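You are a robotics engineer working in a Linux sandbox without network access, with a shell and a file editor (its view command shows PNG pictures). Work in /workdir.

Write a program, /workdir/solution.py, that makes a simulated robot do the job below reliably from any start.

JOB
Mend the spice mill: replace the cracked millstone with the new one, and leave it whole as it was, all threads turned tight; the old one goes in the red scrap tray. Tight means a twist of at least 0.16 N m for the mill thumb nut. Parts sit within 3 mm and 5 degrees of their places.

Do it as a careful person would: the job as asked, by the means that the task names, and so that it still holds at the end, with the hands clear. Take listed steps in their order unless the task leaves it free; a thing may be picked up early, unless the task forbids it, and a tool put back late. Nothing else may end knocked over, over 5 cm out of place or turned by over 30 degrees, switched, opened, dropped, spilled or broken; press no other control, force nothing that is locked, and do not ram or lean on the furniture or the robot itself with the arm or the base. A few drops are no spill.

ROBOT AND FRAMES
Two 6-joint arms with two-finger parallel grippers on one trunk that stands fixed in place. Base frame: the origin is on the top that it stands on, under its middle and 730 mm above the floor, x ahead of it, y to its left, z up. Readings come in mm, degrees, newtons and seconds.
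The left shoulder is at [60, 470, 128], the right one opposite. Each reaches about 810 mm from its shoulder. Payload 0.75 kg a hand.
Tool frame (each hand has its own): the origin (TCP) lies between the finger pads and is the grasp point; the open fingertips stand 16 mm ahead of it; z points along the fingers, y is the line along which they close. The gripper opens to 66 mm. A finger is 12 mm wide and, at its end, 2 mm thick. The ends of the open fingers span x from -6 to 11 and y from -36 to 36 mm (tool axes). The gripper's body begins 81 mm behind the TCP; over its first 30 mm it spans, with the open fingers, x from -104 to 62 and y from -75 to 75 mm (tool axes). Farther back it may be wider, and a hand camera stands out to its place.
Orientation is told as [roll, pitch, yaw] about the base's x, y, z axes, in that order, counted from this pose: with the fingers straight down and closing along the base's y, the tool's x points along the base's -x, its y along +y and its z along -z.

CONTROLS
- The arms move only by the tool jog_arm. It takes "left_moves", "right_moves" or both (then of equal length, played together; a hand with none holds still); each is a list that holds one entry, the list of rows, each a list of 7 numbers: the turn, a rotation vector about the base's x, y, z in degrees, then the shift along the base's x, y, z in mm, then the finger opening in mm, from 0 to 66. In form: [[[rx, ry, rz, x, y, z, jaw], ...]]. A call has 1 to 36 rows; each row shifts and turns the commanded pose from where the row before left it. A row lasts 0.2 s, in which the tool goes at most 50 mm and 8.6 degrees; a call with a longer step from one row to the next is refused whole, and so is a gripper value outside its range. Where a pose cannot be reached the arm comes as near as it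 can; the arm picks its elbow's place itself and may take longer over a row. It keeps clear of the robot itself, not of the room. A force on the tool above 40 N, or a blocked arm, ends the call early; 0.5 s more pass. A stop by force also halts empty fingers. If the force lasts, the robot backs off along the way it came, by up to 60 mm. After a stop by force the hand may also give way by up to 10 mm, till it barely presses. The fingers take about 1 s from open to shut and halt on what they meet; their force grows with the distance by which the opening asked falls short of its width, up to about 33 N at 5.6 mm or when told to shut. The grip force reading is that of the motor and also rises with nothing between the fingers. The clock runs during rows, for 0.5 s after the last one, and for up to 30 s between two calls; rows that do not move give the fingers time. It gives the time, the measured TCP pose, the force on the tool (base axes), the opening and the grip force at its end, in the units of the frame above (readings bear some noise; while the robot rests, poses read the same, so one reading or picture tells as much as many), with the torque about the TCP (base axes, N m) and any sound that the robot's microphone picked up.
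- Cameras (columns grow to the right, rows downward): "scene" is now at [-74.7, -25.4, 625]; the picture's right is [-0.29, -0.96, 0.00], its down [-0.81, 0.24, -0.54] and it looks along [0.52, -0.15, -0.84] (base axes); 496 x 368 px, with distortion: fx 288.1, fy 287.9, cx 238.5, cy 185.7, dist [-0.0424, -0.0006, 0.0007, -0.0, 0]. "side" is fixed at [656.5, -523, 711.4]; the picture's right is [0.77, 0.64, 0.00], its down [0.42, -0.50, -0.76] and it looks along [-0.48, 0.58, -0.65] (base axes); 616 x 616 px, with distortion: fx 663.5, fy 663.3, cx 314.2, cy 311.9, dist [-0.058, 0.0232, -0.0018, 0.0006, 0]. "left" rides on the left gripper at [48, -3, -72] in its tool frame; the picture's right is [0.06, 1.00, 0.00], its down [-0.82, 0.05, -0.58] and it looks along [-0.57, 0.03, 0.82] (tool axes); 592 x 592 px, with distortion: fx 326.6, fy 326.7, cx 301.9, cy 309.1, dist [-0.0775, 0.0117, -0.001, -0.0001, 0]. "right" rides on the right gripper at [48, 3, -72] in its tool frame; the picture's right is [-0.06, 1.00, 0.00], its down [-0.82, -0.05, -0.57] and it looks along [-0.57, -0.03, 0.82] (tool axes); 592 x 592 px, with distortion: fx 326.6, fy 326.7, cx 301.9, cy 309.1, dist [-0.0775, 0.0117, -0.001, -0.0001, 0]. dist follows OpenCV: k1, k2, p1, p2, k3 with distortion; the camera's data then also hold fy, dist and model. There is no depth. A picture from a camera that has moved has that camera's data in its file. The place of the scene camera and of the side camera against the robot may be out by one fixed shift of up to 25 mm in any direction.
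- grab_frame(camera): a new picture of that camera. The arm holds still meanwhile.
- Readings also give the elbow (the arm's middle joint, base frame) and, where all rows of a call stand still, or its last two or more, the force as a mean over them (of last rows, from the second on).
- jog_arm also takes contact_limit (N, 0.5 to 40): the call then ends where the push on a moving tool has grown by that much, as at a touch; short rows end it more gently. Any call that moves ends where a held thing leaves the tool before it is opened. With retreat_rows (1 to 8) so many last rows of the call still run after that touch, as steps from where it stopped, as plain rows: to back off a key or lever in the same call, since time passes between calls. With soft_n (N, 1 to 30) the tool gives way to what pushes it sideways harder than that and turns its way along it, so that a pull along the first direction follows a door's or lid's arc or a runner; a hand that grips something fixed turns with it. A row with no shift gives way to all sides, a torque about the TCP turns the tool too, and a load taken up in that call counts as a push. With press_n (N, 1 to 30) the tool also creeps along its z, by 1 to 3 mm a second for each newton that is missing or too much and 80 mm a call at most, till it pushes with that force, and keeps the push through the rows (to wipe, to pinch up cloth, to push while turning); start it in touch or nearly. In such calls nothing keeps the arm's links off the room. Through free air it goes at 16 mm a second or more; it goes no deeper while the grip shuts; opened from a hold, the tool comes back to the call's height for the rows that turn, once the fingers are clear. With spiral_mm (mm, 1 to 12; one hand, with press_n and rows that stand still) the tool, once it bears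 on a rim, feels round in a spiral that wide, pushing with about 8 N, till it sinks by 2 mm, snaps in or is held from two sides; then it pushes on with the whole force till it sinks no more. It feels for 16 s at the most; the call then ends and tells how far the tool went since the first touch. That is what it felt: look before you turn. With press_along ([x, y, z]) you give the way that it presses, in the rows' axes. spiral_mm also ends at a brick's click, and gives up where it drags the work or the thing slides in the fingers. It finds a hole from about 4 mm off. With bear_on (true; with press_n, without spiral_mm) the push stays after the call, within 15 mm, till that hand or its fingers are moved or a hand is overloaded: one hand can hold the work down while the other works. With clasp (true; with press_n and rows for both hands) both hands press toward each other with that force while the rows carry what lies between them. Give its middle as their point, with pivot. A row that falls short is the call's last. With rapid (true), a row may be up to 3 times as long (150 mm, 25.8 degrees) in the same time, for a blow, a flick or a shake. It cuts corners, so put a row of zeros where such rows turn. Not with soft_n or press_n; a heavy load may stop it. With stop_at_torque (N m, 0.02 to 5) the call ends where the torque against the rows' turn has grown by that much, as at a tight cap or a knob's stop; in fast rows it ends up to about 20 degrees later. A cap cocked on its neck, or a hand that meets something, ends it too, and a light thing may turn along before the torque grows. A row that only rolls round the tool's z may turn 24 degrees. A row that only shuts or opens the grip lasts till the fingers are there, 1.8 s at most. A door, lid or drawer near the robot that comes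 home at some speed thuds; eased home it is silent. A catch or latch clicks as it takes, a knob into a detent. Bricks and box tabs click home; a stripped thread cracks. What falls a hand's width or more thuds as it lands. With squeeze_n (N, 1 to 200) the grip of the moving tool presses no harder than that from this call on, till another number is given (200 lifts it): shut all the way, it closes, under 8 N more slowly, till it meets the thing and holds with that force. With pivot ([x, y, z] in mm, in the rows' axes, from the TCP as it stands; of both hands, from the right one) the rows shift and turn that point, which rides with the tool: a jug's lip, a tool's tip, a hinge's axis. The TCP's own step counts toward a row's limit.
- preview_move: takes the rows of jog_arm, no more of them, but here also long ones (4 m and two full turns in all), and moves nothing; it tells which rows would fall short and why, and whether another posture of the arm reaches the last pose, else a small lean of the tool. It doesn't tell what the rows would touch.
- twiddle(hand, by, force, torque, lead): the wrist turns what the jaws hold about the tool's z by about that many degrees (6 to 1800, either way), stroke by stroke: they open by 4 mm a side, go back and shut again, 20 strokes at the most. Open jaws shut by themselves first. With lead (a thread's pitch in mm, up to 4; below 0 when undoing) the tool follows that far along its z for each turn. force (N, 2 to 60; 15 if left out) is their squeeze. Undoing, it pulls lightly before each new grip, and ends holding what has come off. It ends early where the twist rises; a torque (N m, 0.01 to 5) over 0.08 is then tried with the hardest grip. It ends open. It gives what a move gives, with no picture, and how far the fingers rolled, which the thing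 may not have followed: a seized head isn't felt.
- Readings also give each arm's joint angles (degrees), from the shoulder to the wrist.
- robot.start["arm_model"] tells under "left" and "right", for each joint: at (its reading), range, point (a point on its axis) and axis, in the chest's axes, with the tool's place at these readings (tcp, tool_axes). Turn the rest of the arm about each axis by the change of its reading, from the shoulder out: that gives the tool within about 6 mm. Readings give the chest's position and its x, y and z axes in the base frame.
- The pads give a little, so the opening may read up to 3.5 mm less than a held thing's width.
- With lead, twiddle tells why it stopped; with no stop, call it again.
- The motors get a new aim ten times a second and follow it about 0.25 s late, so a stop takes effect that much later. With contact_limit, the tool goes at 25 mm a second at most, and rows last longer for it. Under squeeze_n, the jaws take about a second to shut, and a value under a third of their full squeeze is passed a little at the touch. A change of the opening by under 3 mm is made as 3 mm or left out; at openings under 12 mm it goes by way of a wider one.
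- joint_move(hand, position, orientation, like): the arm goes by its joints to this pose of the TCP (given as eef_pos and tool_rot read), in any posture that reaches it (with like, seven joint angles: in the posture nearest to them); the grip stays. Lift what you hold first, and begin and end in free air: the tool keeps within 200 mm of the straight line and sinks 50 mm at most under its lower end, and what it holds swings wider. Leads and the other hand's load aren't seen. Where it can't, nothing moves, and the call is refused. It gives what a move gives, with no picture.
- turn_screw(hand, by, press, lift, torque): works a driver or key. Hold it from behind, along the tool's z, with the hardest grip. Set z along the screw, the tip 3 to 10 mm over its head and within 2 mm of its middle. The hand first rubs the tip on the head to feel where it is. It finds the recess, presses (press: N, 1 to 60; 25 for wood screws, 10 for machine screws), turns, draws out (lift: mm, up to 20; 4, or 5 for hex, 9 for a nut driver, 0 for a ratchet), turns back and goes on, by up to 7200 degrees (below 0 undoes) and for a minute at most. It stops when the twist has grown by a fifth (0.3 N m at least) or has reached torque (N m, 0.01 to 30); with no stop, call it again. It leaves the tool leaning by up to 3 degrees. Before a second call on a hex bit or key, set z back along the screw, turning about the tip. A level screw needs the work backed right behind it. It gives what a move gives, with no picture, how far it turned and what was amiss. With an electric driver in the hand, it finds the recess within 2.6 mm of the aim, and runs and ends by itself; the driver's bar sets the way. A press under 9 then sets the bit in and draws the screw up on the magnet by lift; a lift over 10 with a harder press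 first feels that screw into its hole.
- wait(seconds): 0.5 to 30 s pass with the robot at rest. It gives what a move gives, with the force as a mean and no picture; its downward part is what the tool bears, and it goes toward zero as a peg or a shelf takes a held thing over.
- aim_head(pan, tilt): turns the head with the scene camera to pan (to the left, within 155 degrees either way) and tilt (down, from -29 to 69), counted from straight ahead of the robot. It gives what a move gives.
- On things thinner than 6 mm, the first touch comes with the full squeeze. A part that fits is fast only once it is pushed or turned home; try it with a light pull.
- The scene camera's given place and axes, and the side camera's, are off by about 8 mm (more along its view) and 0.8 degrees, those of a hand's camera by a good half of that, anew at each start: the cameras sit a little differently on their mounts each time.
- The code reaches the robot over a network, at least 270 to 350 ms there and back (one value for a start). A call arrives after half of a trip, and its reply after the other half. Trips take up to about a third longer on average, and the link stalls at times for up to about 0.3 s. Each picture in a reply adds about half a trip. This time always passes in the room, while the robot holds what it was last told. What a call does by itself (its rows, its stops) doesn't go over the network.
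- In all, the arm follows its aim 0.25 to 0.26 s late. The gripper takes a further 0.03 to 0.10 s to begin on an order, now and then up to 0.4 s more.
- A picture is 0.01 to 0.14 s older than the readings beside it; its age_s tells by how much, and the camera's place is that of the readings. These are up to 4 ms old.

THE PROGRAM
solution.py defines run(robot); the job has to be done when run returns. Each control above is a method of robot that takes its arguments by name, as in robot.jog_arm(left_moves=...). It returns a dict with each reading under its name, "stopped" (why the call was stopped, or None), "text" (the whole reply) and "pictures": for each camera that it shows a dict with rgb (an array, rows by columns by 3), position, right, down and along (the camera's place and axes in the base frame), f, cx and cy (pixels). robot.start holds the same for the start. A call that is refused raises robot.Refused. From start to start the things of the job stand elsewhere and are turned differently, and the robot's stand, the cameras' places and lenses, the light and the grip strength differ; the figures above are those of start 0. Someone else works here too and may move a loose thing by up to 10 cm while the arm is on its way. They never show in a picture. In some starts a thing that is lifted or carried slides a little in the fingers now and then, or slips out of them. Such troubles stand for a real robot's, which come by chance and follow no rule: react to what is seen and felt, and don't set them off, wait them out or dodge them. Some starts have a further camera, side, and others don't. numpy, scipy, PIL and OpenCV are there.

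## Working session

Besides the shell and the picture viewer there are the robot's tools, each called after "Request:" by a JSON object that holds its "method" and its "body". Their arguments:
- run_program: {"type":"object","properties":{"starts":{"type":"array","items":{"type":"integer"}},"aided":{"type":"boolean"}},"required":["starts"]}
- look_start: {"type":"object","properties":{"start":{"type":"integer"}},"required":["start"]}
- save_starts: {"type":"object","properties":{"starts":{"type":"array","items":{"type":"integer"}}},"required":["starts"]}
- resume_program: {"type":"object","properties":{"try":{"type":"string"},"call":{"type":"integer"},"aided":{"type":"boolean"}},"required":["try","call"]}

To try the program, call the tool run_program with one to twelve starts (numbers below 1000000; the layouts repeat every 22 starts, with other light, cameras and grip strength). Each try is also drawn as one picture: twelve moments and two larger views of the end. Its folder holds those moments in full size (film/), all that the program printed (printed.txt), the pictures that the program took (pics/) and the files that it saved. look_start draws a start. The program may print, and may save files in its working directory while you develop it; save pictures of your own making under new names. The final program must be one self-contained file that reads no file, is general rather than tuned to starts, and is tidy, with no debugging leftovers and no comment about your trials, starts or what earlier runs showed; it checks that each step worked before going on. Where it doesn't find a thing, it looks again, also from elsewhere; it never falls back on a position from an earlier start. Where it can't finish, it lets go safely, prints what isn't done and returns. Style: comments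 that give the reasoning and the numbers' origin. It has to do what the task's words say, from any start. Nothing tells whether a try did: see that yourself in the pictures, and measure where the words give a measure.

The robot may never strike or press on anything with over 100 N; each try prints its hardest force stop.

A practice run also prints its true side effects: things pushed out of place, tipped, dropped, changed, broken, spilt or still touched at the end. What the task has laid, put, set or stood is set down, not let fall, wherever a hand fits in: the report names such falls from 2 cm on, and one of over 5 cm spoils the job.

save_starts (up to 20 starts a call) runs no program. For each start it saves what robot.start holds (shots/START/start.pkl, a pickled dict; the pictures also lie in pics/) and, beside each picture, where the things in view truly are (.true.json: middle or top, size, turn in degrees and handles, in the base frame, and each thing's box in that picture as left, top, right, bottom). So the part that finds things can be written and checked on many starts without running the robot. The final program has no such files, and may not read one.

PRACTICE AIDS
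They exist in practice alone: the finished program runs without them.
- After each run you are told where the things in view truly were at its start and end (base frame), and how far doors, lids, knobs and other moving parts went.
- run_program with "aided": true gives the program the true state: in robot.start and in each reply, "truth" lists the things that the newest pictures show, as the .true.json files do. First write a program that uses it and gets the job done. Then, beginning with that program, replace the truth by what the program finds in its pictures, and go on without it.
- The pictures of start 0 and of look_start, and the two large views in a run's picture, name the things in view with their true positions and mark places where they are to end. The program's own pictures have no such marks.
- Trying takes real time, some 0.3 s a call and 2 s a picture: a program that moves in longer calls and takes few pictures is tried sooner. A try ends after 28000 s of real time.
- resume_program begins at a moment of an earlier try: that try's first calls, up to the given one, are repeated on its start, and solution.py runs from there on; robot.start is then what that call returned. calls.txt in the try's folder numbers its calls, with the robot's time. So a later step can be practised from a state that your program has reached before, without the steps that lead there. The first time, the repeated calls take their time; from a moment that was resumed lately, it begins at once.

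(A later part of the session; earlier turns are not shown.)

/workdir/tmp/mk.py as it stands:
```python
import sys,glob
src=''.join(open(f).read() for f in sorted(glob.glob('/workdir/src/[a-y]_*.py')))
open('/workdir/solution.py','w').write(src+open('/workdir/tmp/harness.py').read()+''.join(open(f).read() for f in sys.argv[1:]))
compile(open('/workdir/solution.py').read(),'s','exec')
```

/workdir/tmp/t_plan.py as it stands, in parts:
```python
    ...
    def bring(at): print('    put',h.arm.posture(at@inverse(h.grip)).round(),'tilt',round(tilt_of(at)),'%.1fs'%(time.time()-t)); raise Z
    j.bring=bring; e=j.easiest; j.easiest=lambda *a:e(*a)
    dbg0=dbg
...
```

```bash
cd /workdir && cat src/i_job.py
```

```text
# --------------------------------------------------------------------------
# The job.
# --------------------------------------------------------------------------

PITCH = 1.25           # of the spindle's thread
THREAD_START = 160.6   # the height of the nut's underside at which it comes free: six turns up
TIGHT = 0.25           # N m above the free twist: half as much again as asked, a little less than as found


class Job(Recovery):

    # ---- Taking the mill apart ----

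    def note_crank(self):
        """The way the crank points tells that of the six-sided keys under it as well."""
        self.use(self.nearest())
        for roll in (0, 65, -65):
            view = self.overlook(roll, 160)
            if self.see_mill(view, 3, [self.crank]) and self.see_on_mill(view, self.crank, range(0, 360, 10)):
                self.crank_yaw = yaw_of(self.crank.on_mill)
                for part in (self.old_stone, self.sleeve):
                    part.on_mill = upright(part.seat * UP, self.crank_yaw)
                return
        raise Trouble('the crank is not in view')

    def take(self, part, *places):
        """Get a part into the hand from wherever it is, in a way that suits these places."""
        hand = self.hand
        if hand.load is part:
            return
        if part not in self.fitted:
            self.find_on_table(part)
            lean = self.lean(part, part.at[:3, 3], *places)
            if not self.handy(part, lean):
                part.lost = part.awkward = True
                raise Trouble(f'the {part.name} lies awkwardly')
            self.pick_up(part, lambda at: self.grasp(part, at, lean), self.hover(part))
            return
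        dbg('TAKE OFF', part.name, self.lean(part, *places))
        if part is self.nut:
            self.undo_nut()
        else:
            self.grasp_on_mill(part, self.lean(part, *places))
        self.fitted.remove(part)
        hand.loosen(1.5)
        hand.rise(SPINDLE_TOP + 8 - (hand.at @ hand.grip)[2, 3], hand.grip[:3, 3])
        self.see_load()

    def set_aside(self, part):
        if part.hand:
            return
        # The nut and the crank need fingers that point straight down, which only the nearer arm can do.
        free = part in self.fitted and part not in (self.nut, self.crank) and not self.hand.load
        hand, place = self.free_spot(part, self.hands if free else [self.hand])
        self.use(hand)
        place = place + self.shift
        self.take(part, place)
        if part is self.crank:
            place = place - 30 * heading(bearing(place - hand.arm.shoulder))   # its hub is at one end
        self.bring(raised(self.held_as(place), 16))
        self.set_down(place)

    def see_tray(self, view, within):
        fit = view.find(TRAY, self.tray, (within, within, 5, 2, 2, 10), within, (0, -15, 15, -30, 30), tries=5)
        dbg(' tray', fit.at[:3, 3], gap_between(self.tray, fit.at), fit.support, fit.count, tru('red scrap tray'))
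        # A held stone leaves some 30 of the tray's 200 edge points in sight.
        if fit.support > 0.7 and fit.count > 15:
            self.tray = flat(fit.at)
        return fit.support > 0.7 or fit.count <= 15

    def find_tray(self):
        """Look at the tray from above; if it has been moved, search wider and from other sides."""
        if not self.hand.load:
            self.hand.jaw = OPEN
        for within, roll in ((30, 0), (120, 0), (120, 70), (120, -70)):
            view, before = self.look_at(self.tray[:3, 3] + 15 * UP, 160, roll), self.tray
            if self.see_tray(self.see_load() if self.hand.load else view, within) and self.tray is not before:
                return
        raise Trouble('the tray is not in view')

    def place_in_tray(self):
        """The tray's middle, or at the end of the arm's reach its near end.
        The stone has 34 mm to spare each way along the tray and 24 mm across."""
        back = carry(inverse(self.tray), self.hand.arm.shoulder * [1, 1, 0])
        return carry(self.tray, np.clip(back * max(0, 1 - 680 / length(back)), (-22, -12, 0), (22, 12, 0)))

    def scrap(self, part):
        self.use(self.nearest(self.tray[:3, 3]))
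        self.find_tray()
        aim = self.place_in_tray()
        self.take(part, aim)
        self.bring(raised(self.held_as(aim), 50))
        if not self.see_tray(self.see_load(), 10) or length(self.place_in_tray() - aim) > 12:
            raise Trouble('the tray has moved')
        self.see_tray(self.set_down(aim, TRAY_FLOOR), 20)
        dbg(' IN TRAY', (inverse(self.tray) @ part.at)[:3, 3], tilt_of(part.at))
        if (abs((inverse(self.tray) @ part.at)[:2, 3]) > (40, 30)).any() or tilt_of(part.at) > 8:
            raise Trouble(f'the {part.name} does not lie flat in the tray')

    # ---- Putting it together ----

    def carrier(self, part):
        """The loose part into or onto which this one has to fit."""
        return {self.sleeve: self.new_stone, self.hopper: self.hood, self.crank: self.sleeve}.get(part)

    def seat_for(self, part):
        """The held part's pose over its seat, at the height zero."""
        mill, yaw, place, carrier = self.hand.mill, self.crank_yaw, np.zeros(3), self.carrier(part)
        if carrier and part.period:
            yaw += wrap(yaw_of(carrier.on_mill) - yaw, 60)
        if part in (self.hopper, self.crank):
            place = carry(carrier.on_mill, carrier.shape.height * UP) * [1, 1, 0]
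        return self.held_as(carry(mill, place), yaw + yaw_of(mill), part.period, -ROLL * (part is self.nut))

    def wiggle(self, part, sizes):
        """Pressing lightly, feel about for the way in; True once the part sinks.  The arm
        is so soft that the part starts to slide only once the circle is some mm wide."""
        hand = self.hand
        mouth, start = hand.grip[:3, 3], (hand.at @ hand.grip)[2, 3]
        angles = np.arange(1, 17) * np.pi / 4
        for size in sizes:
            sway = np.sin(angles / 2) * (min(2 * size, 8) if part.period else 0)
            radius = np.r_[0.5, np.ones(13), 0.5, 0] * size
            hand.shove(np.column_stack([radius * np.cos(angles), radius * np.sin(angles), np.zeros((16, 3)), sway]), mouth)
            dbg(' wiggle', size, gap_between(hand.goal, hand.at, mouth), fz(hand), (hand.at @ hand.grip)[2, 3] - start)
            if (hand.at @ hand.grip)[2, 3] < start - 0.9:
                return True
        return False

    def insert(self, part, at):
        """Lower the held part onto the mill; True if it has reached its seat."""
        hand = self.hand
        seat, guided = THREAD_START if part is self.nut else part.seat, part.tight[0] - 5
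        for _ in range(8):
            if not self.lower(at, (*part.tight, seat), seat - 7, guided):
                raise Trouble(f'the {part.name} did not touch down')
            self.see_mill(self.see_load(), 2)
            now = inverse(hand.mill) @ hand.at @ hand.grip
            dbg(' held up at', now[:3, 3], np.degrees(now[:2, 2]), 'to seat', gap_between(self.seat_for(part), hand.at @ hand.grip), tru(part.name))
            if now[2, 3] < seat + (1.3 if part is self.nut else 3):
                part.on_mill = now
                return True
            if not self.wiggle(part, (1.5, 3) if now[2, 3] < guided else (1.5, 3, 4.5, 6)):
                return False
            hand.goal, at = hand.at, flat(hand.at @ hand.grip)
        return False

    def put_on(self, part):
        dbg('PUT ON', part.name)
        hand = self.hand
        hover = max(SPINDLE_TOP + 5, part.tight[0] + 9)
        if part.shape in (STONE, HOOD):
            # These hide most of the mill, so it is first looked at from 85 mm round the waist.
            at = raised(self.seat_for(part), CLEAR + 8)
            swing = np.degrees(85 / length((at[:3, 3] - hand.arm.shoulder)[:2]))
            self.travel(nudged(at, np.r_[0, 0, 0, swing * UP], hand.arm.shoulder) @ inverse(hand.grip))
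            view = self.see_load()
            if not any(self.see_mill(view, doubt) for doubt in (3, 15, 45)):
                raise Trouble('the mill is not in view')
        for attempt in range(8):
            aim = self.seat_for(part)
            self.bring(raised(aim, hover))
            view = self.see_load()
            if not any(self.see_mill(view, doubt) for doubt in (2, 15, 45)):
                raise Trouble('the mill is not in view')
            if part in (self.hopper, self.crank):
                self.see_on_mill(view, self.carrier(part))
            at = self.seat_for(part)
            if length((at - aim)[:2, 3]) > 5:
                continue
            # From the third try on, the aim goes round the measured place.
            if self.insert(part, pose(0.22 * (attempt > 1) * attempt * heading(137 * attempt)) @ at):
                return
            hand.rise(hover + 3 - (hand.at @ hand.grip)[2, 3], hand.grip[:3, 3])
        raise Trouble(f'the {part.name} does not go on')

    def seated(self, part):
        """Whether the part was last seen in its place.  The loose crank droops by 6 degrees."""
        off = part.on_mill[:3, 3] - part.seat * UP
        if part in self.fitted: dbg(' SEATED?', part.name, off, tilt_of(part.on_mill), wrap(yaw_of(part.on_mill) - self.crank_yaw, part.period or 1))
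        return (part in self.fitted and abs(off[2]) < 2.5 and length(off[:2]) < 3.5
                and tilt_of(part.on_mill) < (9 if part is self.crank else 4))

    def refit(self, part):
        self.use(self.nearest() if part is self.crank else part.hand or self.nearest(part.at[:3, 3]))
        hand = self.hand
        if self.seated(part):
            return
        self.take(part)
        self.put_on(part)
        self.ease_off()
        for _ in range(2 if part.period else 0):
            # Back to the way it pointed at first; the nut will drag it 2 degrees clockwise.
            lacking = wrap(self.crank_yaw + 1.5 - yaw_of(inverse(hand.mill) @ hand.at @ hand.grip), part.period)
            if abs(lacking) > 1.2:
                hand.shove([[0, 0, 0, 0, 0, lacking]], hand.grip[:3, 3])
        part.on_mill = upright(part.seat * UP, yaw_of(inverse(hand.mill) @ hand.at @ hand.grip))
        self.fitted.append(part)
        self.let_go()
        hand.loosen(1.5)
        self.overlook()
        self.check_on_mill(part)
        if not self.seated(part):
            raise Trouble(f'the {part.name} does not sit in its place')

    # ---- The nut ----

    def regrip(self, roll, squeeze, height):
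        """Open, wind the last joint to 'roll', come back onto the axis, and close again."""
        hand, nut = self.hand, self.nut
        self.open()
        hand.roll(roll - hand.aim[5])
        nut.on_mill = pose(height * UP)
        self.check_on_mill(nut)
        goal = hand.goal = hand.arm.stance(carry(hand.mill, (height + nut.hold) * UP), self.pad(nut), 0, roll)
        dbg(' regrip', gap_between(goal, hand.at, PAD), nut.on_mill[:3, 3], height)
        for tolerance in (1.1, 1.1, 1.3, 1.8, 2.2, 2.6):
            if length(gap_between(hand.at, goal, PAD)[:3] * [1, 1, 0.5]) > tolerance:
                hand.step(goal, PAD, reverse=True)
                dbg('  centre', gap_between(goal, hand.at, PAD))
        self.close(nut, hand.mill @ nut.on_mill, squeeze)

    def undo_nut(self):
        """Ends with the nut free in the hand.  The last stroke spans the thread's end,
        so that the fingers never open round a nut that merely lies on the spindle."""
        hand, nut = self.hand, self.nut
        self.grasp_on_mill(nut, 0, 150)
        height = nut.on_mill[2, 3] if nut.on_mill[2, 3] > nut.seat + 1.5 else nut.seat
        hand.roll(-40, pace=4)   # it is tight over the first 30 degrees
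        dbg(' break', hand.twist, hand.width, fz(hand), tru(nut.name))
        hand.roll(-250)
        height += PITCH * 290 / 360
        for _ in range(14):
            if height > THREAD_START + 0.2:
                before, free = hand.at[2, 3], hand.force[2]
                hand.rise(6, PAD)
                dbg(' pull', hand.at[2, 3] - before, hand.force[2] - free, fz(hand))
                if hand.force[2] > -9:
                    return
                hand.shove([[0, 0, -6, 0, 0, 0]])
            sweep = ROLL if height > THREAD_START - 1 else 145
            # A light grip lets the nut climb, and does not drag the mill about.
            self.regrip(sweep, 15, min(height, THREAD_START))
            if nut.on_mill[2, 3] < height - 2:
                height = nut.on_mill[2, 3]
            hand.roll(-2 * sweep)
            height += PITCH * 2 * sweep / 360
            dbg(' stroke', hand.twist, fz(hand), tru(nut.name))
        raise Trouble('the nut does not come off')

    def start_nut(self):
        """Ends with the nut in the hand and on the thread; gives its height."""
        hand, nut = self.hand, self.nut
        if nut in self.fitted and nut.on_mill[2, 3] < THREAD_START - 1:
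            self.grasp_on_mill(nut, 0, -150)
            return nut.on_mill[2, 3] - 0.7
        self.take(nut)
        self.put_on(nut)
        self.fitted.append(nut)
        hand.roll(ROLL - hand.aim[5], pace=12)
        dbg(' started', hand.twist, fz(hand), (hand.at @ hand.grip)[2, 3], tru(nut.name))
        height = THREAD_START - PITCH * 2 * ROLL / 360
        self.regrip(-150, 15, height)
        return height

    def do_up_nut(self):
        self.use(self.nearest())
        hand, nut = self.hand, self.nut
        height = self.start_nut()
        # Whole strokes down to a turn above the seat.  The count of turns is the
        # finer measure; the pictures tell whether the nut has followed them.
        for stroke in range(12):
            left = (height - nut.seat) / PITCH * 360 - 360
            if left < 60:
                break
            hand.shove([[0, 0, -1, 0, 0, 0]])
            hand.roll(min(300, left))
            height -= PITCH * min(300, left) / 360
            dbg(' stroke', stroke, hand.twist, fz(hand), (hand.at @ hand.grip)[2, 3], tru(nut.name))
            self.regrip(-150, 15, height)
            height = max(height, nut.on_mill[2, 3] - 1.2)
        else:
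            raise Trouble('the nut does not take the thread')
        hand.set_jaw(0, squeeze_n=200)
        self.tighten()
        hand.roll(-2)
        self.let_go()
        self.overlook()
        self.check_on_mill(nut)
        dbg(' NUT', nut.on_mill[:3, 3], tilt_of(nut.on_mill))
        if nut.on_mill[2, 3] > nut.seat + 2.5:
            raise Trouble('the nut is tight but not down')

    def tighten(self):
        """Turn on in small steps until the twist has grown by enough.  It grows by
        0.01 N m a degree, so a step of 18 degrees cannot overdo it."""
        hand, twists, strained = self.hand, [], 0
        for _ in range(90):
            # The roll joint's own friction reads as up to 0.07 N m.
            free = np.clip(np.median(twists[:5]), -0.03, 0.09) if twists else 0.0
            load = twists[-1] - free if twists else 0.0
            strained += load > 0.8 * TIGHT
            if load > TIGHT or strained > 6:
                return
            if hand.aim[5] > ROLL - 18:
                self.regrip(-150, 200, self.nut.seat)
            hand.roll(18 if load < 0.05 else 3, pace=6)
            twists.append(-hand.twist)
            dbg(' tighten', hand.joints[5], hand.aim[5] - hand.joints[5], hand.twist, hand.width, fz(hand), tru(self.nut.name))
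        raise Trouble('the nut does not come tight')

    # ---- From start to end ----

    def still_holds(self):
        """Whether the part is still in the fingers; the spindle between them reads under 11 mm."""
        try:
            return self.hand.width > 11 and bool(self.see_load())
        except Trouble:
            return False

    def get_clear(self):
        """After trouble: note a part that has slipped out, and bring the hand into free air."""
        hand = self.hand
        part = hand.load
        if part and part not in self.fitted and not self.still_holds():
            self.lose(part, hand.at @ hand.grip)
            hand.load = None
        if part in self.fitted:
            hand.load = None
        if hand.hang < hand.sag(hand.at) - 5:
            hand.shove([[0, 0, hand.sag(hand.at) - hand.hang - 2, 0, 0, 0]])
        try:
            if hand.load:
                at = hand.at @ hand.grip
                on_spindle = length((at - hand.mill)[:2, 3]) < 20
                hand.rise(max(15, (SPINDLE_TOP + 8 - at[2, 3]) * on_spindle), hand.grip[:3, 3])
            else:
                hand.set_jaw(OPEN)
                hand.rise(20, PAD)
        except OutOfReach:
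            hand.go(hand.aside(raised(hand.at, 40), 15), pace=10)

    def persist(self, step, *arguments):
        """Do a step; after trouble get clear, and try again from how things then stand."""
        for attempt in range(8):
            try:
                if attempt and self.hand:
                    self.get_clear()
                for part in self.parts:
                    if part.lost:
                        self.retrieve(part)
                return step(*arguments)
            except Trouble as trouble:
                print(f'Trouble: {trouble}')
                dbg('TROUBLE', trouble)
                last = trouble
        raise last

    def run(self):
        self.persist(self.find_things)
        self.persist(self.note_crank)
        for part in (self.nut, self.crank, self.hopper, self.hood, self.sleeve):
            self.persist(self.set_aside, part)
        self.persist(self.scrap, self.old_stone)
        for part in (self.new_stone, self.sleeve, self.hood, self.hopper, self.crank):
            self.persist(self.refit, part)
        self.persist(self.do_up_nut)
        self.check_on_mill(self.crank); self.seated(self.crank)
        self.rest(self.hand)
```

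```bash
cd /workdir && sed -i 's/; e=j.easiest; j.easiest=lambda \*a:e(\*a)//' tmp/t_plan.py && cat tmp/dev.py && OMP_NUM_THREADS=1 timeout 550 python3 tmp/t_plan.py 2>&1 | cut -c1-200 | head -120
```

```text
import sys, glob, pickle, time
sys.path.insert(0,'/workdir/tmp')
from mont import mont
for _f in sorted(glob.glob('/workdir/src/[a-y]_*.py')): exec(compile(open(_f).read(),_f,'exec'))
np.set_printoptions(suppress=True,precision=2,linewidth=190)
def load(run):
    L=pickle.load(open(f'/workdir/runs/{run}/log.pkl','rb'))
    for n,k,o in L:
        for p in o.get('pictures',{}).values():
            if p['rgb'].ndim<3: p['rgb']=cv2.imdecode(p['rgb'],cv2.IMREAD_UNCHANGED)
    return L
def frames(run,cam=None):
    L=load(run); out=[]; last=None
    for i,(n,k,o) in enumerate(L):
        if 'left_eef_pos' in o: last=o
        if n=='grab_frame' and (cam is None or k['camera']==cam): out.append(dict(i=i,cam=k['camera'],pic=o['pictures'][k['camera']],read=last,truth={t['name']:t for t in o.get('truth',[])}))
    return out
def overlay(v,items,zoom=2,crop=None,rot=True):
    im=cv2.resize(v.rgb,None,fx=zoom,fy=zoom,interpolation=cv2.INTER_CUBIC); allp=[]
    for it in items:
        shape,at=it[:2]; P,T=v.outline(shape,at,it[2] if len(it)>2 else ())
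        if len(P)==0: continue
        px,n=v.across(P,T,at); off,w=v.steps_across(px,n,2.5); ok=((abs(off)<1)&(w>.2)).any(1); allp.append(px)
        for p,o in zip(px,ok): cv2.circle(im,tuple(np.round(((p+.5)*zoom-.5)*8).astype(int)),8,(0,255,0) if o else (255,0,255),-1,cv2.LINE_AA,3)
    if crop and allp:
        a=np.vstack(allp); c=(a.min(0)+a.max(0))/2; h=min(295,max(60,(a.max(0)-a.min(0)).max()/2+crop)); c=np.clip(c,h,v.size-h); x0,y0=((c-h)*zoom).astype(int); n=int(2*h*zoom); im=im[max(y0,0):y0+n,max(x0,0):x0+n]
    return np.ascontiguousarray(im[::-1,::-1]) if rot else im
import json
def shot(s):
    T={}
    for f in glob.glob(f'/workdir/shots/{s%22}/pics/*.true.json')+glob.glob(f'/workdir/shots/{s}/pics/*.true.json'):
        d=json.load(open(f)); d=d if isinstance(d,list) else d.get('things',d)
        for t in d: T[t['name']]=t
    return pickle.load(open(f'/workdir/shots/{s}/start.pkl','rb')),T
SHOTS=sorted(int(p.split('/')[-1]) for p in glob.glob('/workdir/shots/*'))
drive sleeve 91 0
     easiest (np.float64(16.469736304666267), (0, np.float64(-40.0)))
    pick [32. 32. 95. 20. 89. 25.] pad z 11.8
    put [  37.   28.   95.   28.   99. -149.] tilt 1 0.3s
drive sleeve 91 120
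     easiest (np.float64(46.841327165652956), (180, np.float64(30.0)))
    pick [ 63.  19. 112. -27.  69. 137.] pad z 11.8
    put [37. 28. 95. 28. 99. 31.] tilt 11 0.3s
drive sleeve 91 240
     easiest (np.float64(21.04505251143882), (0, np.float64(-40.0)))
    pick [ 36.  -4. 154. 115.  17.  45.] pad z 11.8
    put [  37.   28.   95.   28.   99. -149.] tilt 1 0.3s
mill crank 90 0
     easiest (np.float64(15.561160724186045), (0, np.float64(-40.0)))
    pick [36. 34. 91. 22. 89. 29.] pad z 13.0
    put [  34.   28.  101.   25.   96. -154.] tilt 0 0.3s
mill crank 90 120
     easiest (np.float64(42.14503368896932), (180, np.float64(30.0)))
    pick [ 66.  16. 117. -26.  68. 140.] pad z 13.0
    put [ 52.  35.  84.  -6. 105.  -7.] tilt 15 0.4s
mill crank 90 240
     easiest (np.float64(19.651608662358086), (0, np.float64(-40.0)))
    pick [ 28.  -2. 150. 102.  20.  52.] pad z 13.0
    put [  34.   28.  101.   25.   96. -154.] tilt 0 0.4s
mill thumb nut 180 0
     easiest (np.float64(122.25066368604821), (40, np.float64(-35.0)))
    pick [45. 32. 93.  3. 90.  4.] pad z 7.1
    put [  37.   32.   96.   28.   95. -151.] tilt 95 0.7s
mill thumb nut 180 120
     easiest (np.float64(122.25066368604821), (40, np.float64(-35.0)))
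    pick [45. 32. 93.  3. 90.  4.] pad z 7.1
    put [  37.   32.   96.   28.   95. -151.] tilt 95 0.7s
mill thumb nut 180 240
     easiest (np.float64(122.25066368604821), (40, np.float64(-35.0)))
    pick [45. 32. 93.  3. 90.  4.] pad z 7.1
    put [  37.   32.   96.   28.   95. -151.] tilt 95 0.7s
mill thumb nut 90 0
     easiest (np.float64(15.346122519518833), (0, np.float64(-40.0)))
    pick [33. 30. 97. 21. 88. 26.] pad z 14.9
    put [  37.   32.   96.   28.   95. -152.] tilt 0 0.2s
mill thumb nut 90 120
     easiest (np.float64(39.521097169521845), (180, np.float64(35.0)))
    pick [ 64.  20. 111. -30.  72. 139.] pad z 14.9
    put [47. 32. 91. 11. 96. 14.] tilt 15 0.3s
mill thumb nut 90 240
     easiest (np.float64(19.93789158663998), (0, np.float64(-40.0)))
    pick [ 37.  -3. 151. 112.  16.  49.] pad z 14.9
    put [  37.   32.   96.   28.   95. -152.] tilt 0 0.3s
mill hopper 180 0
     easiest (np.float64(120.17659582319926), (40, np.float64(-40.0)))
    pick [44. 35. 89.  3. 96.  4.] pad z 10.2
    put [  38.   29.   97.   28.   96. -150.] tilt 90 0.6s
mill hopper 180 120
     easiest (np.float64(120.17659582319928), (40, np.float64(-40.0)))
    pick [44. 35. 89.  3. 96.  4.] pad z 10.2
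    put [  38.   29.   97.   28.   96. -150.] tilt 90 0.6s
mill hopper 180 240
     easiest (np.float64(120.17659582319929), (40, np.float64(-40.0)))
    pick [44. 35. 89.  3. 96.  4.] pad z 10.2
    put [  38.   29.   97.   28.   96. -150.] tilt 90 0.6s
mill hood 137 0
     easiest (np.float64(69.35127993335398), (0, np.float64(-40.0)))
    pick [31. 33. 91. 20. 92. 25.] pad z 19.7
    put [ 54.   4. 115.  -4.  54.  26.] tilt 90 0.2s
mill hood 137 120
     easiest (np.float64(105.55341393831591), (180, np.float64(20.0)))
    pick [ 61.  15. 113. -19.  64. 131.] pad z 19.7
    put [ 50.  14. 106.   9.  86.  17.] tilt 90 0.3s
mill hood 137 240
     easiest (np.float64(73.88467545496609), (0, np.float64(-40.0)))
    pick [ 33.  -8. 156. 105.  17.  53.] pad z 19.7
    put [ 54.   4. 115.  -4.  54.  26.] tilt 90 0.3s
```

```bash
cd /workdir && python3 tmp/mk.py tmp/x_slip.py && python3 tmp/names.py; cat tmp/v.sh tmp/sub.py; df -h /workdir | tail -1
```

```text
undefined set()
attrs set()
unused set()
# usage: v.sh run from to [drop-regex] [width]
awk -v a=$2 -v b=$3 '{n=substr($1,2)+0} n>=a && n<=b' runs/$1/out.txt | grep -Ev "fingers \[|${4:-XXXX}" | sed -E 's/^\[([0-9]+) [0-9]+s\]/\1/; s/\.0,/,/g; s/ +/ /g; s/\[ /[/g; s/ \]/]/g; s/(^|[ [-])0\.([0-9])/\1.\2/g; s/-0\.([] ])/0\1/g; s/([0-9])\.([] ])/\1\2/g; s/mill thumb nut/nut/; s/part (mill|drive|new|cracked) /part /; s/load (mill|drive|new|cracked) /load /' | cut -c1-${5:-150}
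def sub(f,a,b):
    f='/workdir/src/'+f; s=open(f).read(); assert s.count(a)==1,(f,a,s.count(a)); open(f,'w').write(s.replace(a,b))
def cut(f,a,z,b):
    """replace from the start of a up to (not including) z"""
    f='/workdir/src/'+f; s=open(f).read(); assert s.count(a)==1,(f,a,s.count(a)); i=s.index(a); j=s.index(z,i+1) if z else len(s); open(f,'w').write(s[:i]+b+s[j:])
A,B,C,D,E,F,G,H,I='a_geom.py b_shape.py c_parts.py d_view.py e_hand.py f_scene.py g_job.py h_astray.py i_job.py'.split()
/dev/vda        252G  2.7G   79G   4% /
```

Request:
{"method": "run_program", "body": {"starts": [0,1,2,4], "aided": true}}

```text
start 0: the program ran to its end; ended at 1669 s after 749 calls; force stops 0; side effects: ml crank was dropped, not set down; ml shaft was dropped, not set down; ml nut was dropped, not set down; ml hood was dropped, not set down; picture: runs/024_start0/film.png
truly, at the start (base frame, mm): spice mill base middle [176.0, -84.0, 82.0], turned 109.0 degrees; new millstone middle [124.0, -318.0, 31.0], turned -166.0 degrees; drive sleeve middle [176.0, -83.0, 118.0], turned 109.0 degrees; mill hood middle [176.0, -84.0, 68.0], turned 109.0 degrees; mill hopper middle [176.0, -84.0, 110.0], turned 109.0 degrees; mill crank middle [165.0, -52.0, 157.0], turned 109.0 degrees; mill thumb nut middle [176.0, -84.0, 161.0], turned 109.0 degrees; cracked millstone middle [176.0, -84.0, 73.0], turned 109.0 degrees; scrap top [186.0, 186.0, 4.0], turned 89.0 degrees; millstone board middle [90.0, -279.0, 5.0], turned 76.0 degrees
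truly, at the end (base frame, mm): spice mill base middle [176.0, -84.0, 82.0], turned 108.0 degrees; new millstone middle [124.0, -318.0, 31.0], turned -166.0 degrees; drive sleeve middle [229.0, -319.0, 10.0], turned -151.0 degrees; mill hood middle [-101.0, -236.0, 34.0], turned 82.0 degrees; mill hopper middle [-44.0, -142.0, 18.0], turned 117.0 degrees; mill crank middle [238.0, -250.0, 19.0], turned -3.0 degrees; mill thumb nut middle [182.0, -181.0, 8.0], turned 175.0 degrees; cracked millstone middle [176.0, -84.0, 73.0], turned -176.0 degrees; scrap top [186.0, 186.0, 4.0], turned 89.0 degrees; millstone board middle [90.0, -279.0, 5.0], turned 76.0 degrees
Trouble: let go on purpose
Trouble: the mill thumb nut is not in its place
Trouble: the fingers have met something
Trouble: the fingers have met something
Trouble: the fingers have met something
Trouble: the fingers have met something
Trouble: the mill thumb nut is not in its place
Trouble: the mill thumb nut is not in its place
Trouble: the mill crank is not in its place
Trouble: let go on purpose
Trouble: let go on purpose
Trouble: let go on purpose
Trouble: let go on purpose
Trouble: the drive sleeve has moved
^^^^^^^^^^^^^^^^^^^^^^^^^^
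  File "solution.py", line 2020, in slipping
    if part not in armed or length((goal-hand.at)[:2,3])<100: return go(hand,goal,pace)
                                                                     ~~^^^^^^^^^^^^^^^^
  File "solution.py", line 763, in go
    self.reset_aim()
    ~~~~~~~~~~~~~~^^
  File "solution.py", line 724, in reset_aim
    self.note(self.robot.joint_move(hand=self.side, position=self.reply[self.side + '_eef_pos'],
              ~~~~~~~~~~~~~~~~~~~~~^^^^^^^^^^^^^^^^^^^^^^^^^^^^^^^^^^^^^^^^^^^^^^^^^^^^^^^^^^^^^
                                    orientation=self.reply[self.side + '_tool_rot'],
                                    ^^^^^^^^^^^^^^^^^^^^^^^^^^^^^^^^^^^^^^^^^^^^^^^^
                                    like=self.reply[self.side + '_joint angles']))
                                    ^^^^^^^^^^^^^^^^^^^^^^^^^^^^^^^^^^^^^^^^^^^^^
  File "solution.py", line 1990, in g
    o=f(**k); s.n+=1
           ~~~~~~~~~~~~^^
Refused: it found no way there; nothing moved

start 1: the program ran to its end; ended at 5081 s after 2875 calls; force stops 0; side effects: ml shaft was dropped, not set down; ml nut was dropped, not set down; ml hood was dropped, not set down; ml crank was dropped, not set down; picture: runs/024_start1/film.png
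truly, at the start (base frame, mm): spice mill base middle [148.0, 65.0, 82.0], turned -112.0 degrees; new millstone middle [178.0, 303.0, 31.0], turned -110.0 degrees; drive sleeve middle [148.0, 65.0, 118.0], turned -112.0 degrees; mill hood middle [148.0, 65.0, 68.0], turned -112.0 degrees; mill hopper middle [148.0, 65.0, 110.0], turned -112.0 degrees; mill crank middle [135.0, 34.0, 157.0], turned -112.0 degrees; mill thumb nut middle [148.0, 65.0, 161.0], turned -112.0 degrees; cracked millstone middle [148.0, 65.0, 73.0], turned -112.0 degrees; scrap top [40.0, -182.0, 4.0], turned -57.0 degrees; leaflet middle [435.0, 3.0, 133.0], turned -101.0 degrees; red scrap tray middle [40.0, -182.0, 15.0], turned -57.0 degrees; millstone board middle [109.0, 279.0, 5.0], turned -114.0 degrees
truly, at the end (base frame, mm): spice mill base middle [148.0, 66.0, 82.0], turned -112.0 degrees; new millstone middle [164.0, 291.0, 31.0], turned -115.0 degrees; drive sleeve middle [281.0, 309.0, 10.0], turned -32.0 degrees; mill hood middle [345.0, 411.0, 34.0], turned 21.0 degrees; mill hopper middle [258.0, 162.0, 18.0], turned 101.0 degrees; mill crank middle [-31.0, 208.0, 19.0], turned 117.0 degrees; mill thumb nut middle [31.0, 153.0, 15.0], turned -2.0 degrees; cracked millstone middle [148.0, 66.0, 73.0], turned -112.0 degrees; scrap top [40.0, -182.0, 4.0], turned -57.0 degrees
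Trouble: let go on purpose
Trouble: the mill thumb nut cannot be stood up
Trouble: the mill thumb nut cannot be stood up
Trouble: the mill thumb nut cannot be stood up
Trouble: the mill thumb nut cannot be stood up
Trouble: the mill thumb nut cannot be stood up
Trouble: the mill thumb nut cannot be stood up
Trouble: the mill thumb nut cannot be stood up
Trouble: let go on purpose
Trouble: the mill crank has moved
Trouble: let go on purpose
Trouble: let go on purpose
Trouble: let go on purpose
Trouble: the arm does not reach there
Trouble: the fingers have met something
Trouble: the drive sleeve has moved
Trouble: the fingers have met something
Trouble: the fingers have met something
Trouble: the arm does not reach there
Trouble: the drive sleeve did not touch down

start 2: the program ran to its end; ended at 1806 s after 1060 calls; force stops 0; side effects: none; picture: runs/024_start2/film.png
truly, at the start (base frame, mm): spice mill base middle [151.0, 31.0, 82.0], turned 96.0 degrees; new millstone middle [29.0, -231.0, 27.0], turned 168.0 degrees; drive sleeve middle [151.0, 32.0, 118.0], turned 96.0 degrees; mill hood middle [151.0, 31.0, 68.0], turned 96.0 degrees; mill hopper middle [151.0, 31.0, 110.0], turned 96.0 degrees; mill crank middle [147.0, 65.0, 157.0], turned 97.0 degrees; mill thumb nut middle [151.0, 31.0, 161.0], turned 96.0 degrees; cracked millstone middle [151.0, 31.0, 73.0], turned 96.0 degrees; scrap top [176.0, 236.0, 4.0], turned 121.0 degrees; red scrap tray middle [176.0, 236.0, 15.0], turned 121.0 degrees; millstone board middle [129.0, -238.0, 5.0], turned 57.0 degrees
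truly, at the end (base frame, mm): spice mill base middle [151.0, 31.0, 82.0], turned 96.0 degrees; new millstone middle [29.0, -231.0, 27.0], turned 168.0 degrees; drive sleeve middle [151.0, 31.0, 118.0], turned 98.0 degrees; mill hood middle [151.0, 31.0, 68.0], turned 96.0 degrees; mill hopper middle [250.0, -279.0, 18.0], turned 111.0 degrees; mill crank middle [-4.0, 187.0, 12.0], turned 167.0 degrees; mill thumb nut middle [48.0, 158.0, 8.0], turned 137.0 degrees; cracked millstone middle [151.0, 31.0, 73.0], turned 96.0 degrees; scrap top [176.0, 238.0, 4.0], turned 121.0 degrees; millstone board middle [129.0, -238.0, 5.0], turned 57.0 degrees
Trouble: let go on purpose
Trouble: the mill thumb nut did not touch down
Trouble: the mill thumb nut did not touch down
Trouble: the mill thumb nut did not touch down
Trouble: the mill thumb nut did not touch down
Trouble: the mill thumb nut did not touch down
Trouble: the mill thumb nut did not touch down
Trouble: the mill thumb nut did not touch down
Trouble: let go on purpose
Trouble: the mill crank did not touch down
Trouble: the mill crank did not touch down
Trouble: the mill crank did not touch down
Trouble: the mill crank did not touch down
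Trouble: the mill crank did not touch down
Trouble: the mill crank did not touch down
Trouble: the mill crank did not touch down
Trouble: let go on purpose
Trouble: the mill hopper has moved
Trouble: the mill hopper did not touch down
Trouble: the mill hopper did not touch down
Trouble: the mill hopper did not touch down
Trouble: the mill hopper did not touch down
Trouble: the mill hopper did not touch down
Trouble: the mill hopper did not touch down
Trouble: the arm does not reach there
Trouble: the arm does not reach there
Trouble: the arm does not reach there
Trouble: the arm does not reach there
Trouble: the arm does not reach there
Trouble: the arm does not reach there
Trouble: the arm does not reach there
Trouble: the arm does not reach there
Trouble: the arm does not reach there
Trouble: the arm does not reach there
Trouble: the arm does not reach there
Trouble: the arm does not reach there
Trouble: the arm does not reach there
Trouble: the arm does not reach there
Trouble: the arm does not reach there
Trouble: the arm does not reach there
Traceback (most recent call last):
  File "solution.py", line 2009, in run
    try: main(LOG)
         ~~~~^^^^^
  File "solution.py", line 2040, in main
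    j.survey()
    ~~~~~~~~^^
  File "solution.py", line 978, in survey
    self.rest(hand)
    ~~~~~~~~~^^^^^^
  File "solution.py", line 1116, in rest
    hand.go(up)
    ~~~~~~~^^^^
  File "solution.py", line 2020, in slipping
    if part not in armed or length((goal-hand.at)[:2,3])<100: return go(hand,goal,pace)
                                                                     ~~^^^^^^^^^^^^^^^^
  File "solution.py", line 769, in go
    raise OutOfReach('the arm does not reach there')
<run_path>.OutOfReach: the arm does not reach there

start 4: the program ran to its end; ended at 3227 s after 1255 calls; force stops 0; side effects: ml shaft was dropped, not set down; ml crank was dropped, not set down; ml nut was dropped, not set down; ml hood was dropped, not set down; picture: runs/024_start4/film.png
truly, at the start (base frame, mm): spice mill base middle [154.0, 3.0, 82.0], turned -116.0 degrees; new millstone middle [195.0, 282.0, 31.0], turned 170.0 degrees; drive sleeve middle [154.0, 3.0, 118.0], turned -116.0 degrees; mill hood middle [154.0, 3.0, 68.0], turned -116.0 degrees; mill hopper middle [154.0, 3.0, 110.0], turned -116.0 degrees; mill crank middle [140.0, -27.0, 157.0], turned -116.0 degrees; mill thumb nut middle [154.0, 3.0, 161.0], turned -116.0 degrees; cracked millstone middle [154.0, 3.0, 73.0], turned -116.0 degrees; scrap top [84.0, -222.0, 4.0], turned -61.0 degrees; leaflet middle [466.0, -46.0, 133.0], turned -103.0 degrees; red scrap tray middle [84.0, -222.0, 15.0], turned -61.0 degrees; millstone board middle [148.0, 260.0, 5.0], turned -95.0 degrees
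truly, at the end (base frame, mm): spice mill base middle [154.0, 3.0, 82.0], turned -116.0 degrees; new millstone middle [196.0, 284.0, 31.0], turned 169.0 degrees; drive sleeve middle [178.0, -142.0, 33.0], turned 179.0 degrees; mill hood middle [408.0, 449.0, 34.0], turned -35.0 degrees; mill hopper middle [46.0, 140.0, 18.0], turned 146.0 degrees; mill crank middle [250.0, 266.0, 44.0], turned -73.0 degrees; mill thumb nut middle [254.0, 150.0, 8.0], turned 85.0 degrees; cracked millstone middle [154.0, 3.0, 73.0], turned -116.0 degrees; scrap top [75.0, -229.0, 4.0], turned -58.0 degrees; millstone board middle [149.0, 262.0, 5.0], turned -96.0 degrees
Trouble: let go on purpose
Trouble: the mill thumb nut did not touch down
Trouble: the mill thumb nut did not touch down
Trouble: the mill thumb nut did not touch down
Trouble: the mill thumb nut did not touch down
Trouble: the mill thumb nut did not touch down
Trouble: the mill thumb nut did not touch down
Trouble: the mill thumb nut did not touch down
Trouble: let go on purpose
Trouble: the mill crank has moved
Trouble: the hand cannot get at the mill crank
Trouble: the mill crank has moved
Trouble: the hand cannot get at the mill crank
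Trouble: the hand cannot get at the mill crank
Trouble: the hand cannot get at the mill crank
Trouble: the hand cannot get at the mill crank
Trouble: let go on purpose
Trouble: the fingers have met something
Trouble: the fingers have met something
Trouble: the fingers have met something
Trouble: the fingers have met something
Trouble: the fingers have met something
Trouble: the mill hopper did not touch down
Trouble: the mill hopper did not touch down
Trouble: let go on purpose
Trouble: let go on purpose
Trouble: the drive sleeve did not touch down
Trouble: the drive sleeve did not touch down
Trouble: the drive sleeve did not touch down
Trouble: the drive sleeve did not touch down
Trouble: the drive sleeve did not touch down
Trouble: the drive sleeve did not touch down
Trouble: the drive sleeve did not touch down
```

```bash
cd /workdir; ls -la runs/024_start*/ | head -50; grep -nE "DROP|DONE|GAVE|TROUBLE" runs/024_start0/out.txt | cut -c1-160
```

```text
runs/024_start0/:
total 49308
drwxr-xr-x  4 agent agent     4096 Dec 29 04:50 .
drwxr-xr-x 82 agent agent     4096 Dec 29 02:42 ..
-rw-r--r--  1 agent agent    15415 Jan  1  1970 calls.txt
drwxr-xr-x  2 agent agent     4096 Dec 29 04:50 film
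-rw-r--r--  1 agent agent  1344802 Jan  1  1970 film.png
-rw-r--r--  1 agent agent 48939373 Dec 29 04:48 log.pkl
-rw-r--r--  1 agent agent    40057 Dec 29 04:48 out.txt
drwxr-xr-x  2 agent agent    12288 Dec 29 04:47 pics
-rw-r--r--  1 agent agent     1720 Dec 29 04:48 printed.txt
-rw-r--r--  1 agent agent   107397 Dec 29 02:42 solution.py

runs/024_start1/:
total 152252
drwxr-xr-x  4 agent agent      4096 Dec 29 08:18 .
drwxr-xr-x 82 agent agent      4096 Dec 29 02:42 ..
-rw-r--r--  1 agent agent     62546 Jan  1  1970 calls.txt
drwxr-xr-x  2 agent agent      4096 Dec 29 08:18 film
-rw-r--r--  1 agent agent   1234031 Jan  1  1970 film.png
-rw-r--r--  1 agent agent 154282765 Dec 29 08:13 log.pkl
-rw-r--r--  1 agent agent    160546 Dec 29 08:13 out.txt
drwxr-xr-x  2 agent agent     20480 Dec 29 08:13 pics
-rw-r--r--  1 agent agent       775 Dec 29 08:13 printed.txt
-rw-r--r--  1 agent agent    107397 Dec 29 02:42 solution.py

runs/024_start2/:
total 51340
drwxr-xr-x  4 agent agent     4096 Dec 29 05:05 .
drwxr-xr-x 82 agent agent     4096 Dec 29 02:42 ..
-rw-r--r--  1 agent agent    22086 Jan  1  1970 calls.txt
drwxr-xr-x  2 agent agent     4096 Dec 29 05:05 film
-rw-r--r--  1 agent agent  1375319 Jan  1  1970 film.png
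-rw-r--r--  1 agent agent 50959165 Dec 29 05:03 log.pkl
-rw-r--r--  1 agent agent    63164 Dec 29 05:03 out.txt
drwxr-xr-x  2 agent agent    12288 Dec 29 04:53 pics
-rw-r--r--  1 agent agent     2322 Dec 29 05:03 printed.txt
-rw-r--r--  1 agent agent   107397 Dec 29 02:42 solution.py

runs/024_start4/:
total 92036
drwxr-xr-x  4 agent agent     4096 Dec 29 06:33 .
drwxr-xr-x 82 agent agent     4096 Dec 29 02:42 ..
-rw-r--r--  1 agent agent    26626 Jan  1  1970 calls.txt
drwxr-xr-x  2 agent agent     4096 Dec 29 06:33 film
-rw-r--r--  1 agent agent  1396809 Jan  1  1970 film.png
-rw-r--r--  1 agent agent 92579758 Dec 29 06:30 log.pkl
-rw-r--r--  1 agent agent    78358 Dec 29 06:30 out.txt
drwxr-xr-x  2 agent agent    20480 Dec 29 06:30 pics
-rw-r--r--  1 agent agent     1370 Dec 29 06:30 printed.txt
76:[90 233s] DROP mill thumb nut 93.33
77:[90 233s] TROUBLE let go on purpose
96:[119 292s] TROUBLE the mill thumb nut is not in its place
111:[142 342s] TROUBLE the fingers have met something
122:[163 377s] TROUBLE the fingers have met something
133:[183 412s] TROUBLE the fingers have met something
144:[203 446s] TROUBLE the fingers have met something
155:[218 472s] TROUBLE the mill thumb nut is not in its place
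170:[237 514s] TROUBLE the mill thumb nut is not in its place
171:[237 514s] GAVE UP mill thumb nut T[182,-181,8,175,0]
177:[246 536s] TROUBLE the mill crank is not in its place
200:[281 601s] DROP mill crank 65.58
201:[281 601s] TROUBLE let go on purpose
279:[410 903s] DONE mill crank T[238,-250,19,-3,0]
298:[441 962s] DROP mill hopper 170.08
299:[441 962s] TROUBLE let go on purpose
343:[507 1115s] DONE mill hopper T[-44,-142,18,117,0]
367:[544 1184s] DROP mill hood 163.45
368:[544 1184s] TROUBLE let go on purpose
411:[612 1329s] DONE mill hood T[-101,-236,34,82,0]
430:[646 1391s] DROP drive sleeve 137.68
431:[646 1391s] TROUBLE let go on purpose
445:[668 1443s] TROUBLE the drive sleeve has moved
```

```bash
cd /workdir && grep -E "DROP|DONE|GAVE" runs/024_start[124]/out.txt | cut -c1-160; cat tmp/fr.py tmp/raw.py tmp/replay.py
```

```text
runs/024_start1/out.txt:[92 256s] DROP mill thumb nut 163.15
runs/024_start1/out.txt:[2164 3602s] GAVE UP mill thumb nut T[31,153,15,-2,90]
runs/024_start1/out.txt:[2189 3644s] DROP mill crank 64.85
runs/024_start1/out.txt:[2367 4062s] DONE mill crank T[-31,208,19,117,0]
runs/024_start1/out.txt:[2398 4124s] DROP mill hopper 161.69
runs/024_start1/out.txt:[2470 4262s] DONE mill hopper T[258,162,18,101,0]
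runs/024_start1/out.txt:[2507 4328s] DROP mill hood 259.96
runs/024_start1/out.txt:[2579 4459s] DONE mill hood T[345,411,34,21,0]
runs/024_start1/out.txt:[2612 4519s] DROP drive sleeve 289.72
runs/024_start1/out.txt:[2871 5072s] GAVE UP drive sleeve T[281,309,11,-39,91]
runs/024_start2/out.txt:[92 250s] DROP mill thumb nut 149.71
runs/024_start2/out.txt:[328 565s] GAVE UP mill thumb nut T[54,155,16,136,1]
runs/024_start2/out.txt:[354 613s] DROP mill crank 64.02
runs/024_start2/out.txt:[601 989s] GAVE UP mill crank T[-2,227,27,176,2]
runs/024_start2/out.txt:[641 1075s] DROP mill hopper 149.08
runs/024_start2/out.txt:[916 1630s] GAVE UP mill hopper T[249,-279,24,111,4]
runs/024_start2/out.txt:[985 1714s] GAVE UP mill hood T[151,31,68,96,0]
runs/024_start2/out.txt:[1054 1798s] GAVE UP drive sleeve T[151,31,118,98,0]
runs/024_start4/out.txt:[85 244s] DROP mill thumb nut 106.35
runs/024_start4/out.txt:[334 631s] GAVE UP mill thumb nut T[226,134,18,129,96]
runs/024_start4/out.txt:[360 681s] DROP mill crank 298.88
runs/024_start4/out.txt:[607 2041s] GAVE UP mill crank T[250,266,44,-73,82]
runs/024_start4/out.txt:[636 2087s] DROP mill hopper 122.09
runs/024_start4/out.txt:[884 2662s] GAVE UP mill hopper T[88,138,34,82,95]
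runs/024_start4/out.txt:[923 2731s] DROP mill hood 398.68
runs/024_start4/out.txt:[979 2824s] DONE mill hood T[408,449,34,-35,0]
runs/024_start4/out.txt:[1012 2872s] DROP drive sleeve 106.19
runs/024_start4/out.txt:[1251 3216s] GAVE UP drive sleeve T[182,-142,39,179,6]
# usage: fr.py [-s size] [-c cols] run:call run:call ...   (the picture taken at or last before that call)
import sys, pickle, cv2, numpy as np
sys.path.insert(0,'/workdir/tmp')
from mont import mont
a=sys.argv[1:]; size=440; cols=3
while a[0].startswith('-'):
    if a[0]=='-s': size=int(a[1])
    if a[0]=='-c': cols=int(a[1])
    a=a[2:]
ims=[]; cache={}
for x in a:
    run,ns=x.split(':')
    if run not in cache: cache[run]=pickle.load(open(f'/workdir/runs/{run}/log.pkl','rb'))
    L=cache[run]
    for n in ns.split(','):
        n=min(int(n),len(L)-1)
        while L[n][0]!='grab_frame': n-=1
        cam=L[n][1]['camera']; im=cv2.imdecode(L[n][2]['pictures'][cam]['rgb'],cv2.IMREAD_UNCHANGED)[...,:3]
        if cam in('left','right'): im=im[::-1,::-1]
        im=np.ascontiguousarray(im); cv2.putText(im,f'{run}:{n} {cam}',(4,20),0,0.7,(255,255,0),2); ims.append(im)
mont(ims,'/workdir/tmp/m.png',min(cols,len(ims)),size)
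import sys,pickle,numpy as np
np.set_printoptions(suppress=True,precision=1,linewidth=220)
run,a,b,side=sys.argv[1],int(sys.argv[2]),int(sys.argv[3]),sys.argv[4]; name=sys.argv[5] if len(sys.argv)>5 else None
L=pickle.load(open(f'/workdir/runs/{run}/log.pkl','rb'))
f=lambda v:' '.join(f'{x:.1f}' for x in v)
for i in range(a,b+1):
    n,k,o=L[i]
    if side+'_eef_pos' not in o: print(i,n); continue
    rows=np.array(k.get(side+'_moves',[[[0]*7]])[0]); t=[t for t in o.get('truth',[]) if name and name in t['name']]
    print(i,'cmd',f(rows[:,3:6].sum(0)),'| pos',f(o[side+'_eef_pos']),'| q',f(np.array(o[side+'_joint angles'])[[0,1,3,4,5]]),'| F',f(o[side+'_wrist_force']),'| w',o[side+'_width'],*[(f(x['centre']),x.get('tilt')) for x in t[:1]])
# replay a logged run through a source version; yields the job at chosen calls
import sys,glob,pickle,copy,cv2,numpy as np
class Stop(Exception): pass
class Refused(Exception): pass
class Fake:
    Refused=Refused
    def __init__(s,run,stop):
        s.L=pickle.load(open(f'/workdir/runs/{run}/log.pkl','rb')); s.start=s.L[0][2]; s.n=0; s.stop=stop
    def __getattr__(s,name):
        if name.startswith('__'): raise AttributeError(name)
        def g(**k):
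            if s.n+1>=s.stop or s.n+1>=len(s.L): raise Stop()
            s.n+=1; n,kk,o=s.L[s.n]
            assert n==name,(s.n,n,name)
            return {**o,'pictures':{c:{**p,'rgb':cv2.imdecode(p['rgb'],cv2.IMREAD_UNCHANGED)} for c,p in o.get('pictures',{}).items()}}
        return g
def replay(run,stop,src,hook=None):
    G={'dbg':lambda *a:None,'fz':lambda h:0,'tru':lambda n:''}
    for f in sorted(glob.glob(src+'/[a-y]_*.py')): exec(compile(open(f).read(),f,'exec'),G)
    if hook: hook(G)
    r=Fake(run,stop); j=G['Job'](r)
    try: j.run()
    except Stop: pass
    return j,r,G
```

```bash
cd /workdir && sh tmp/v.sh 024_start0 84 245 "rise|approach" 190 | head -90
```

```text
86 load nut [.2 .1 .2 .5 -1.2 0] .93 72 [.6 -.1 22.8] [-1.4 .5] T[176,-84,178,-75,1] 1
90 DROP nut 93.33
90 TROUBLE let go on purpose
98 mill [.4 .3 -.5 -.1 0 .1] .77 821 T[176,-84,82,108,0]
98 part nut [178.3 -85.1 152.4] [2.1 -4.5 -.4 -7 -7.9 .2] .62 74 T[182,-181,8,175,0]
98 part nut [177.5 -84.2 153.1] [1.4 -3.6 -9.9 -3.5 -6.4 -.2] .6 73 T[182,-181,8,175,0]
98 part nut [178 -85.4 147.2] [-.3 -.3 -5.1 -2.3 -1.9 -14.3] .64 66 T[182,-181,8,175,0]
101 spot right [-10 -165 0] 59.98 1054.79
101 TAKE OFF nut 0
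107 mill [-.3 -.2 .5 0 0 -.2] .82 546 T[176,-84,82,108,0]
107 part nut [177.4 -82 141.8] [-.5 3.3 -5.4 .3 1.5 4.5] .65 49 T[182,-181,8,175,0]
114 close nut [-.6 -1.6 -2.7 -.6 -.2 0] 25.7 33.0
115 break .11 25.7 [1 1 1] T[182,-181,8,175,0]
119 mill [-.3 -.2 .2 -.1 0 -.2] .67 503 T[176,-84,82,108,0]
119 part nut [173.5 -76.9 155.4] [-2.7 3.3 1.6 -2.6 3.3 .2] .32 71 T[182,-181,8,175,0]
119 TROUBLE the nut is not in its place
128 mill [.3 -.3 -.4 .3 .1 -.1] .71 818 T[176,-84,82,108,0]
128 part nut [176.2 -78.3 137.7] [0 2.1 -15.1 1.6 1.5 5.1] .78 59 T[182,-181,8,175,0]
128 part nut [177.8 -82.2 149] [1.6 -1.8 -14 -.2 -7 3.1] .6 73 T[182,-181,8,175,0]
128 part nut [176.1 -78.9 135.7] [-.1 -.6 -2 -.1 -.2 7.2] .86 43 T[182,-181,8,175,0]
131 spot right [-10 -165 0] 59.98 1055.59
131 TAKE OFF nut 0
137 mill [-.2 .1 .1 0 0 -.1] .68 640 T[176,-84,82,108,0]
137 part nut [175.8 -81.2 134.2] [-.3 -2.3 -1.6 -1.3 1.1 -8.1] .89 38 T[182,-181,8,175,0]
142 TROUBLE the fingers have met something
152 spot right [-10 -165 0] 59.98 1055.69
152 TAKE OFF nut 0
158 mill [-.3 .2 0 0 -.1 0] .69 617 T[176,-84,82,108,0]
158 part nut [175.5 -82.1 133.1] [-.3 -1 -1.1 -.8 -1.4 -2.1] .85 33 T[182,-181,8,175,0]
163 TROUBLE the fingers have met something
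172 spot right [-10 -165 0] 59.98 1055.61
172 TAKE OFF nut 0
178 mill [-.1 .1 .2 0 -.1 0] .66 626 T[176,-84,82,108,0]
178 part nut [175.8 -83 131.2] [.4 -.9 -1.9 -.3 -.7 -2.7] .76 34 T[182,-181,8,175,0]
183 TROUBLE the fingers have met something
193 spot right [-10 -165 0] 59.98 1055.53
193 TAKE OFF nut 0
199 mill [0 -.1 -.1 0 0 0] .69 626 T[176,-84,82,108,0]
199 part nut [176 -83.7 130] [.2 -.7 -1.2 -.3 -.6 -.3] .71 34 T[182,-181,8,175,0]
203 TROUBLE the fingers have met something
212 spot right [-10 -165 0] 59.98 1055.51
212 TAKE OFF nut 0
218 mill [-.1 -.1 .3 0 0 0] .71 624 T[176,-84,82,108,0]
218 part nut [176.4 -84.1 129.8] [.3 -.4 -.1 -.1 -1.3 .1] .86 29 T[182,-181,8,175,0]
218 TROUBLE the nut is not in its place
228 mill [-.2 -.1 .1 .1 -.1 0] .7 821 T[176,-84,82,108,0]
228 part nut [171.8 -84.3 148.2] [-4.2 -3.8 -4.6 -3.5 -.7 .1] .62 73 T[182,-181,8,175,0]
228 part nut [172.3 -83.2 156.3] [-3.8 -2.7 -6.7 4.2 2.5 0] .6 73 T[182,-181,8,175,0]
228 part nut [172.1 -83.8 146.8] [.3 .5 -1.4 -1.5 1.2 .2] .62 69 T[182,-181,8,175,0]
231 spot right [-10 -165 0] 59.98 1055.16
231 TAKE OFF nut 0
237 mill [-.1 .2 -.1 -.1 .1 -.1] .66 575 T[176,-84,82,108,0]
237 part nut [171.5 -80.1 146.9] [-.6 3.6 .1 -.5 .1 -.6] .48 63 T[182,-181,8,175,0]
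237 TROUBLE the nut is not in its place
237 GAVE UP nut T[182,-181,8,175,0]
240 spot right [-20 -165 0] 67.95 1081.8
240 TAKE OFF mill crank 0
```

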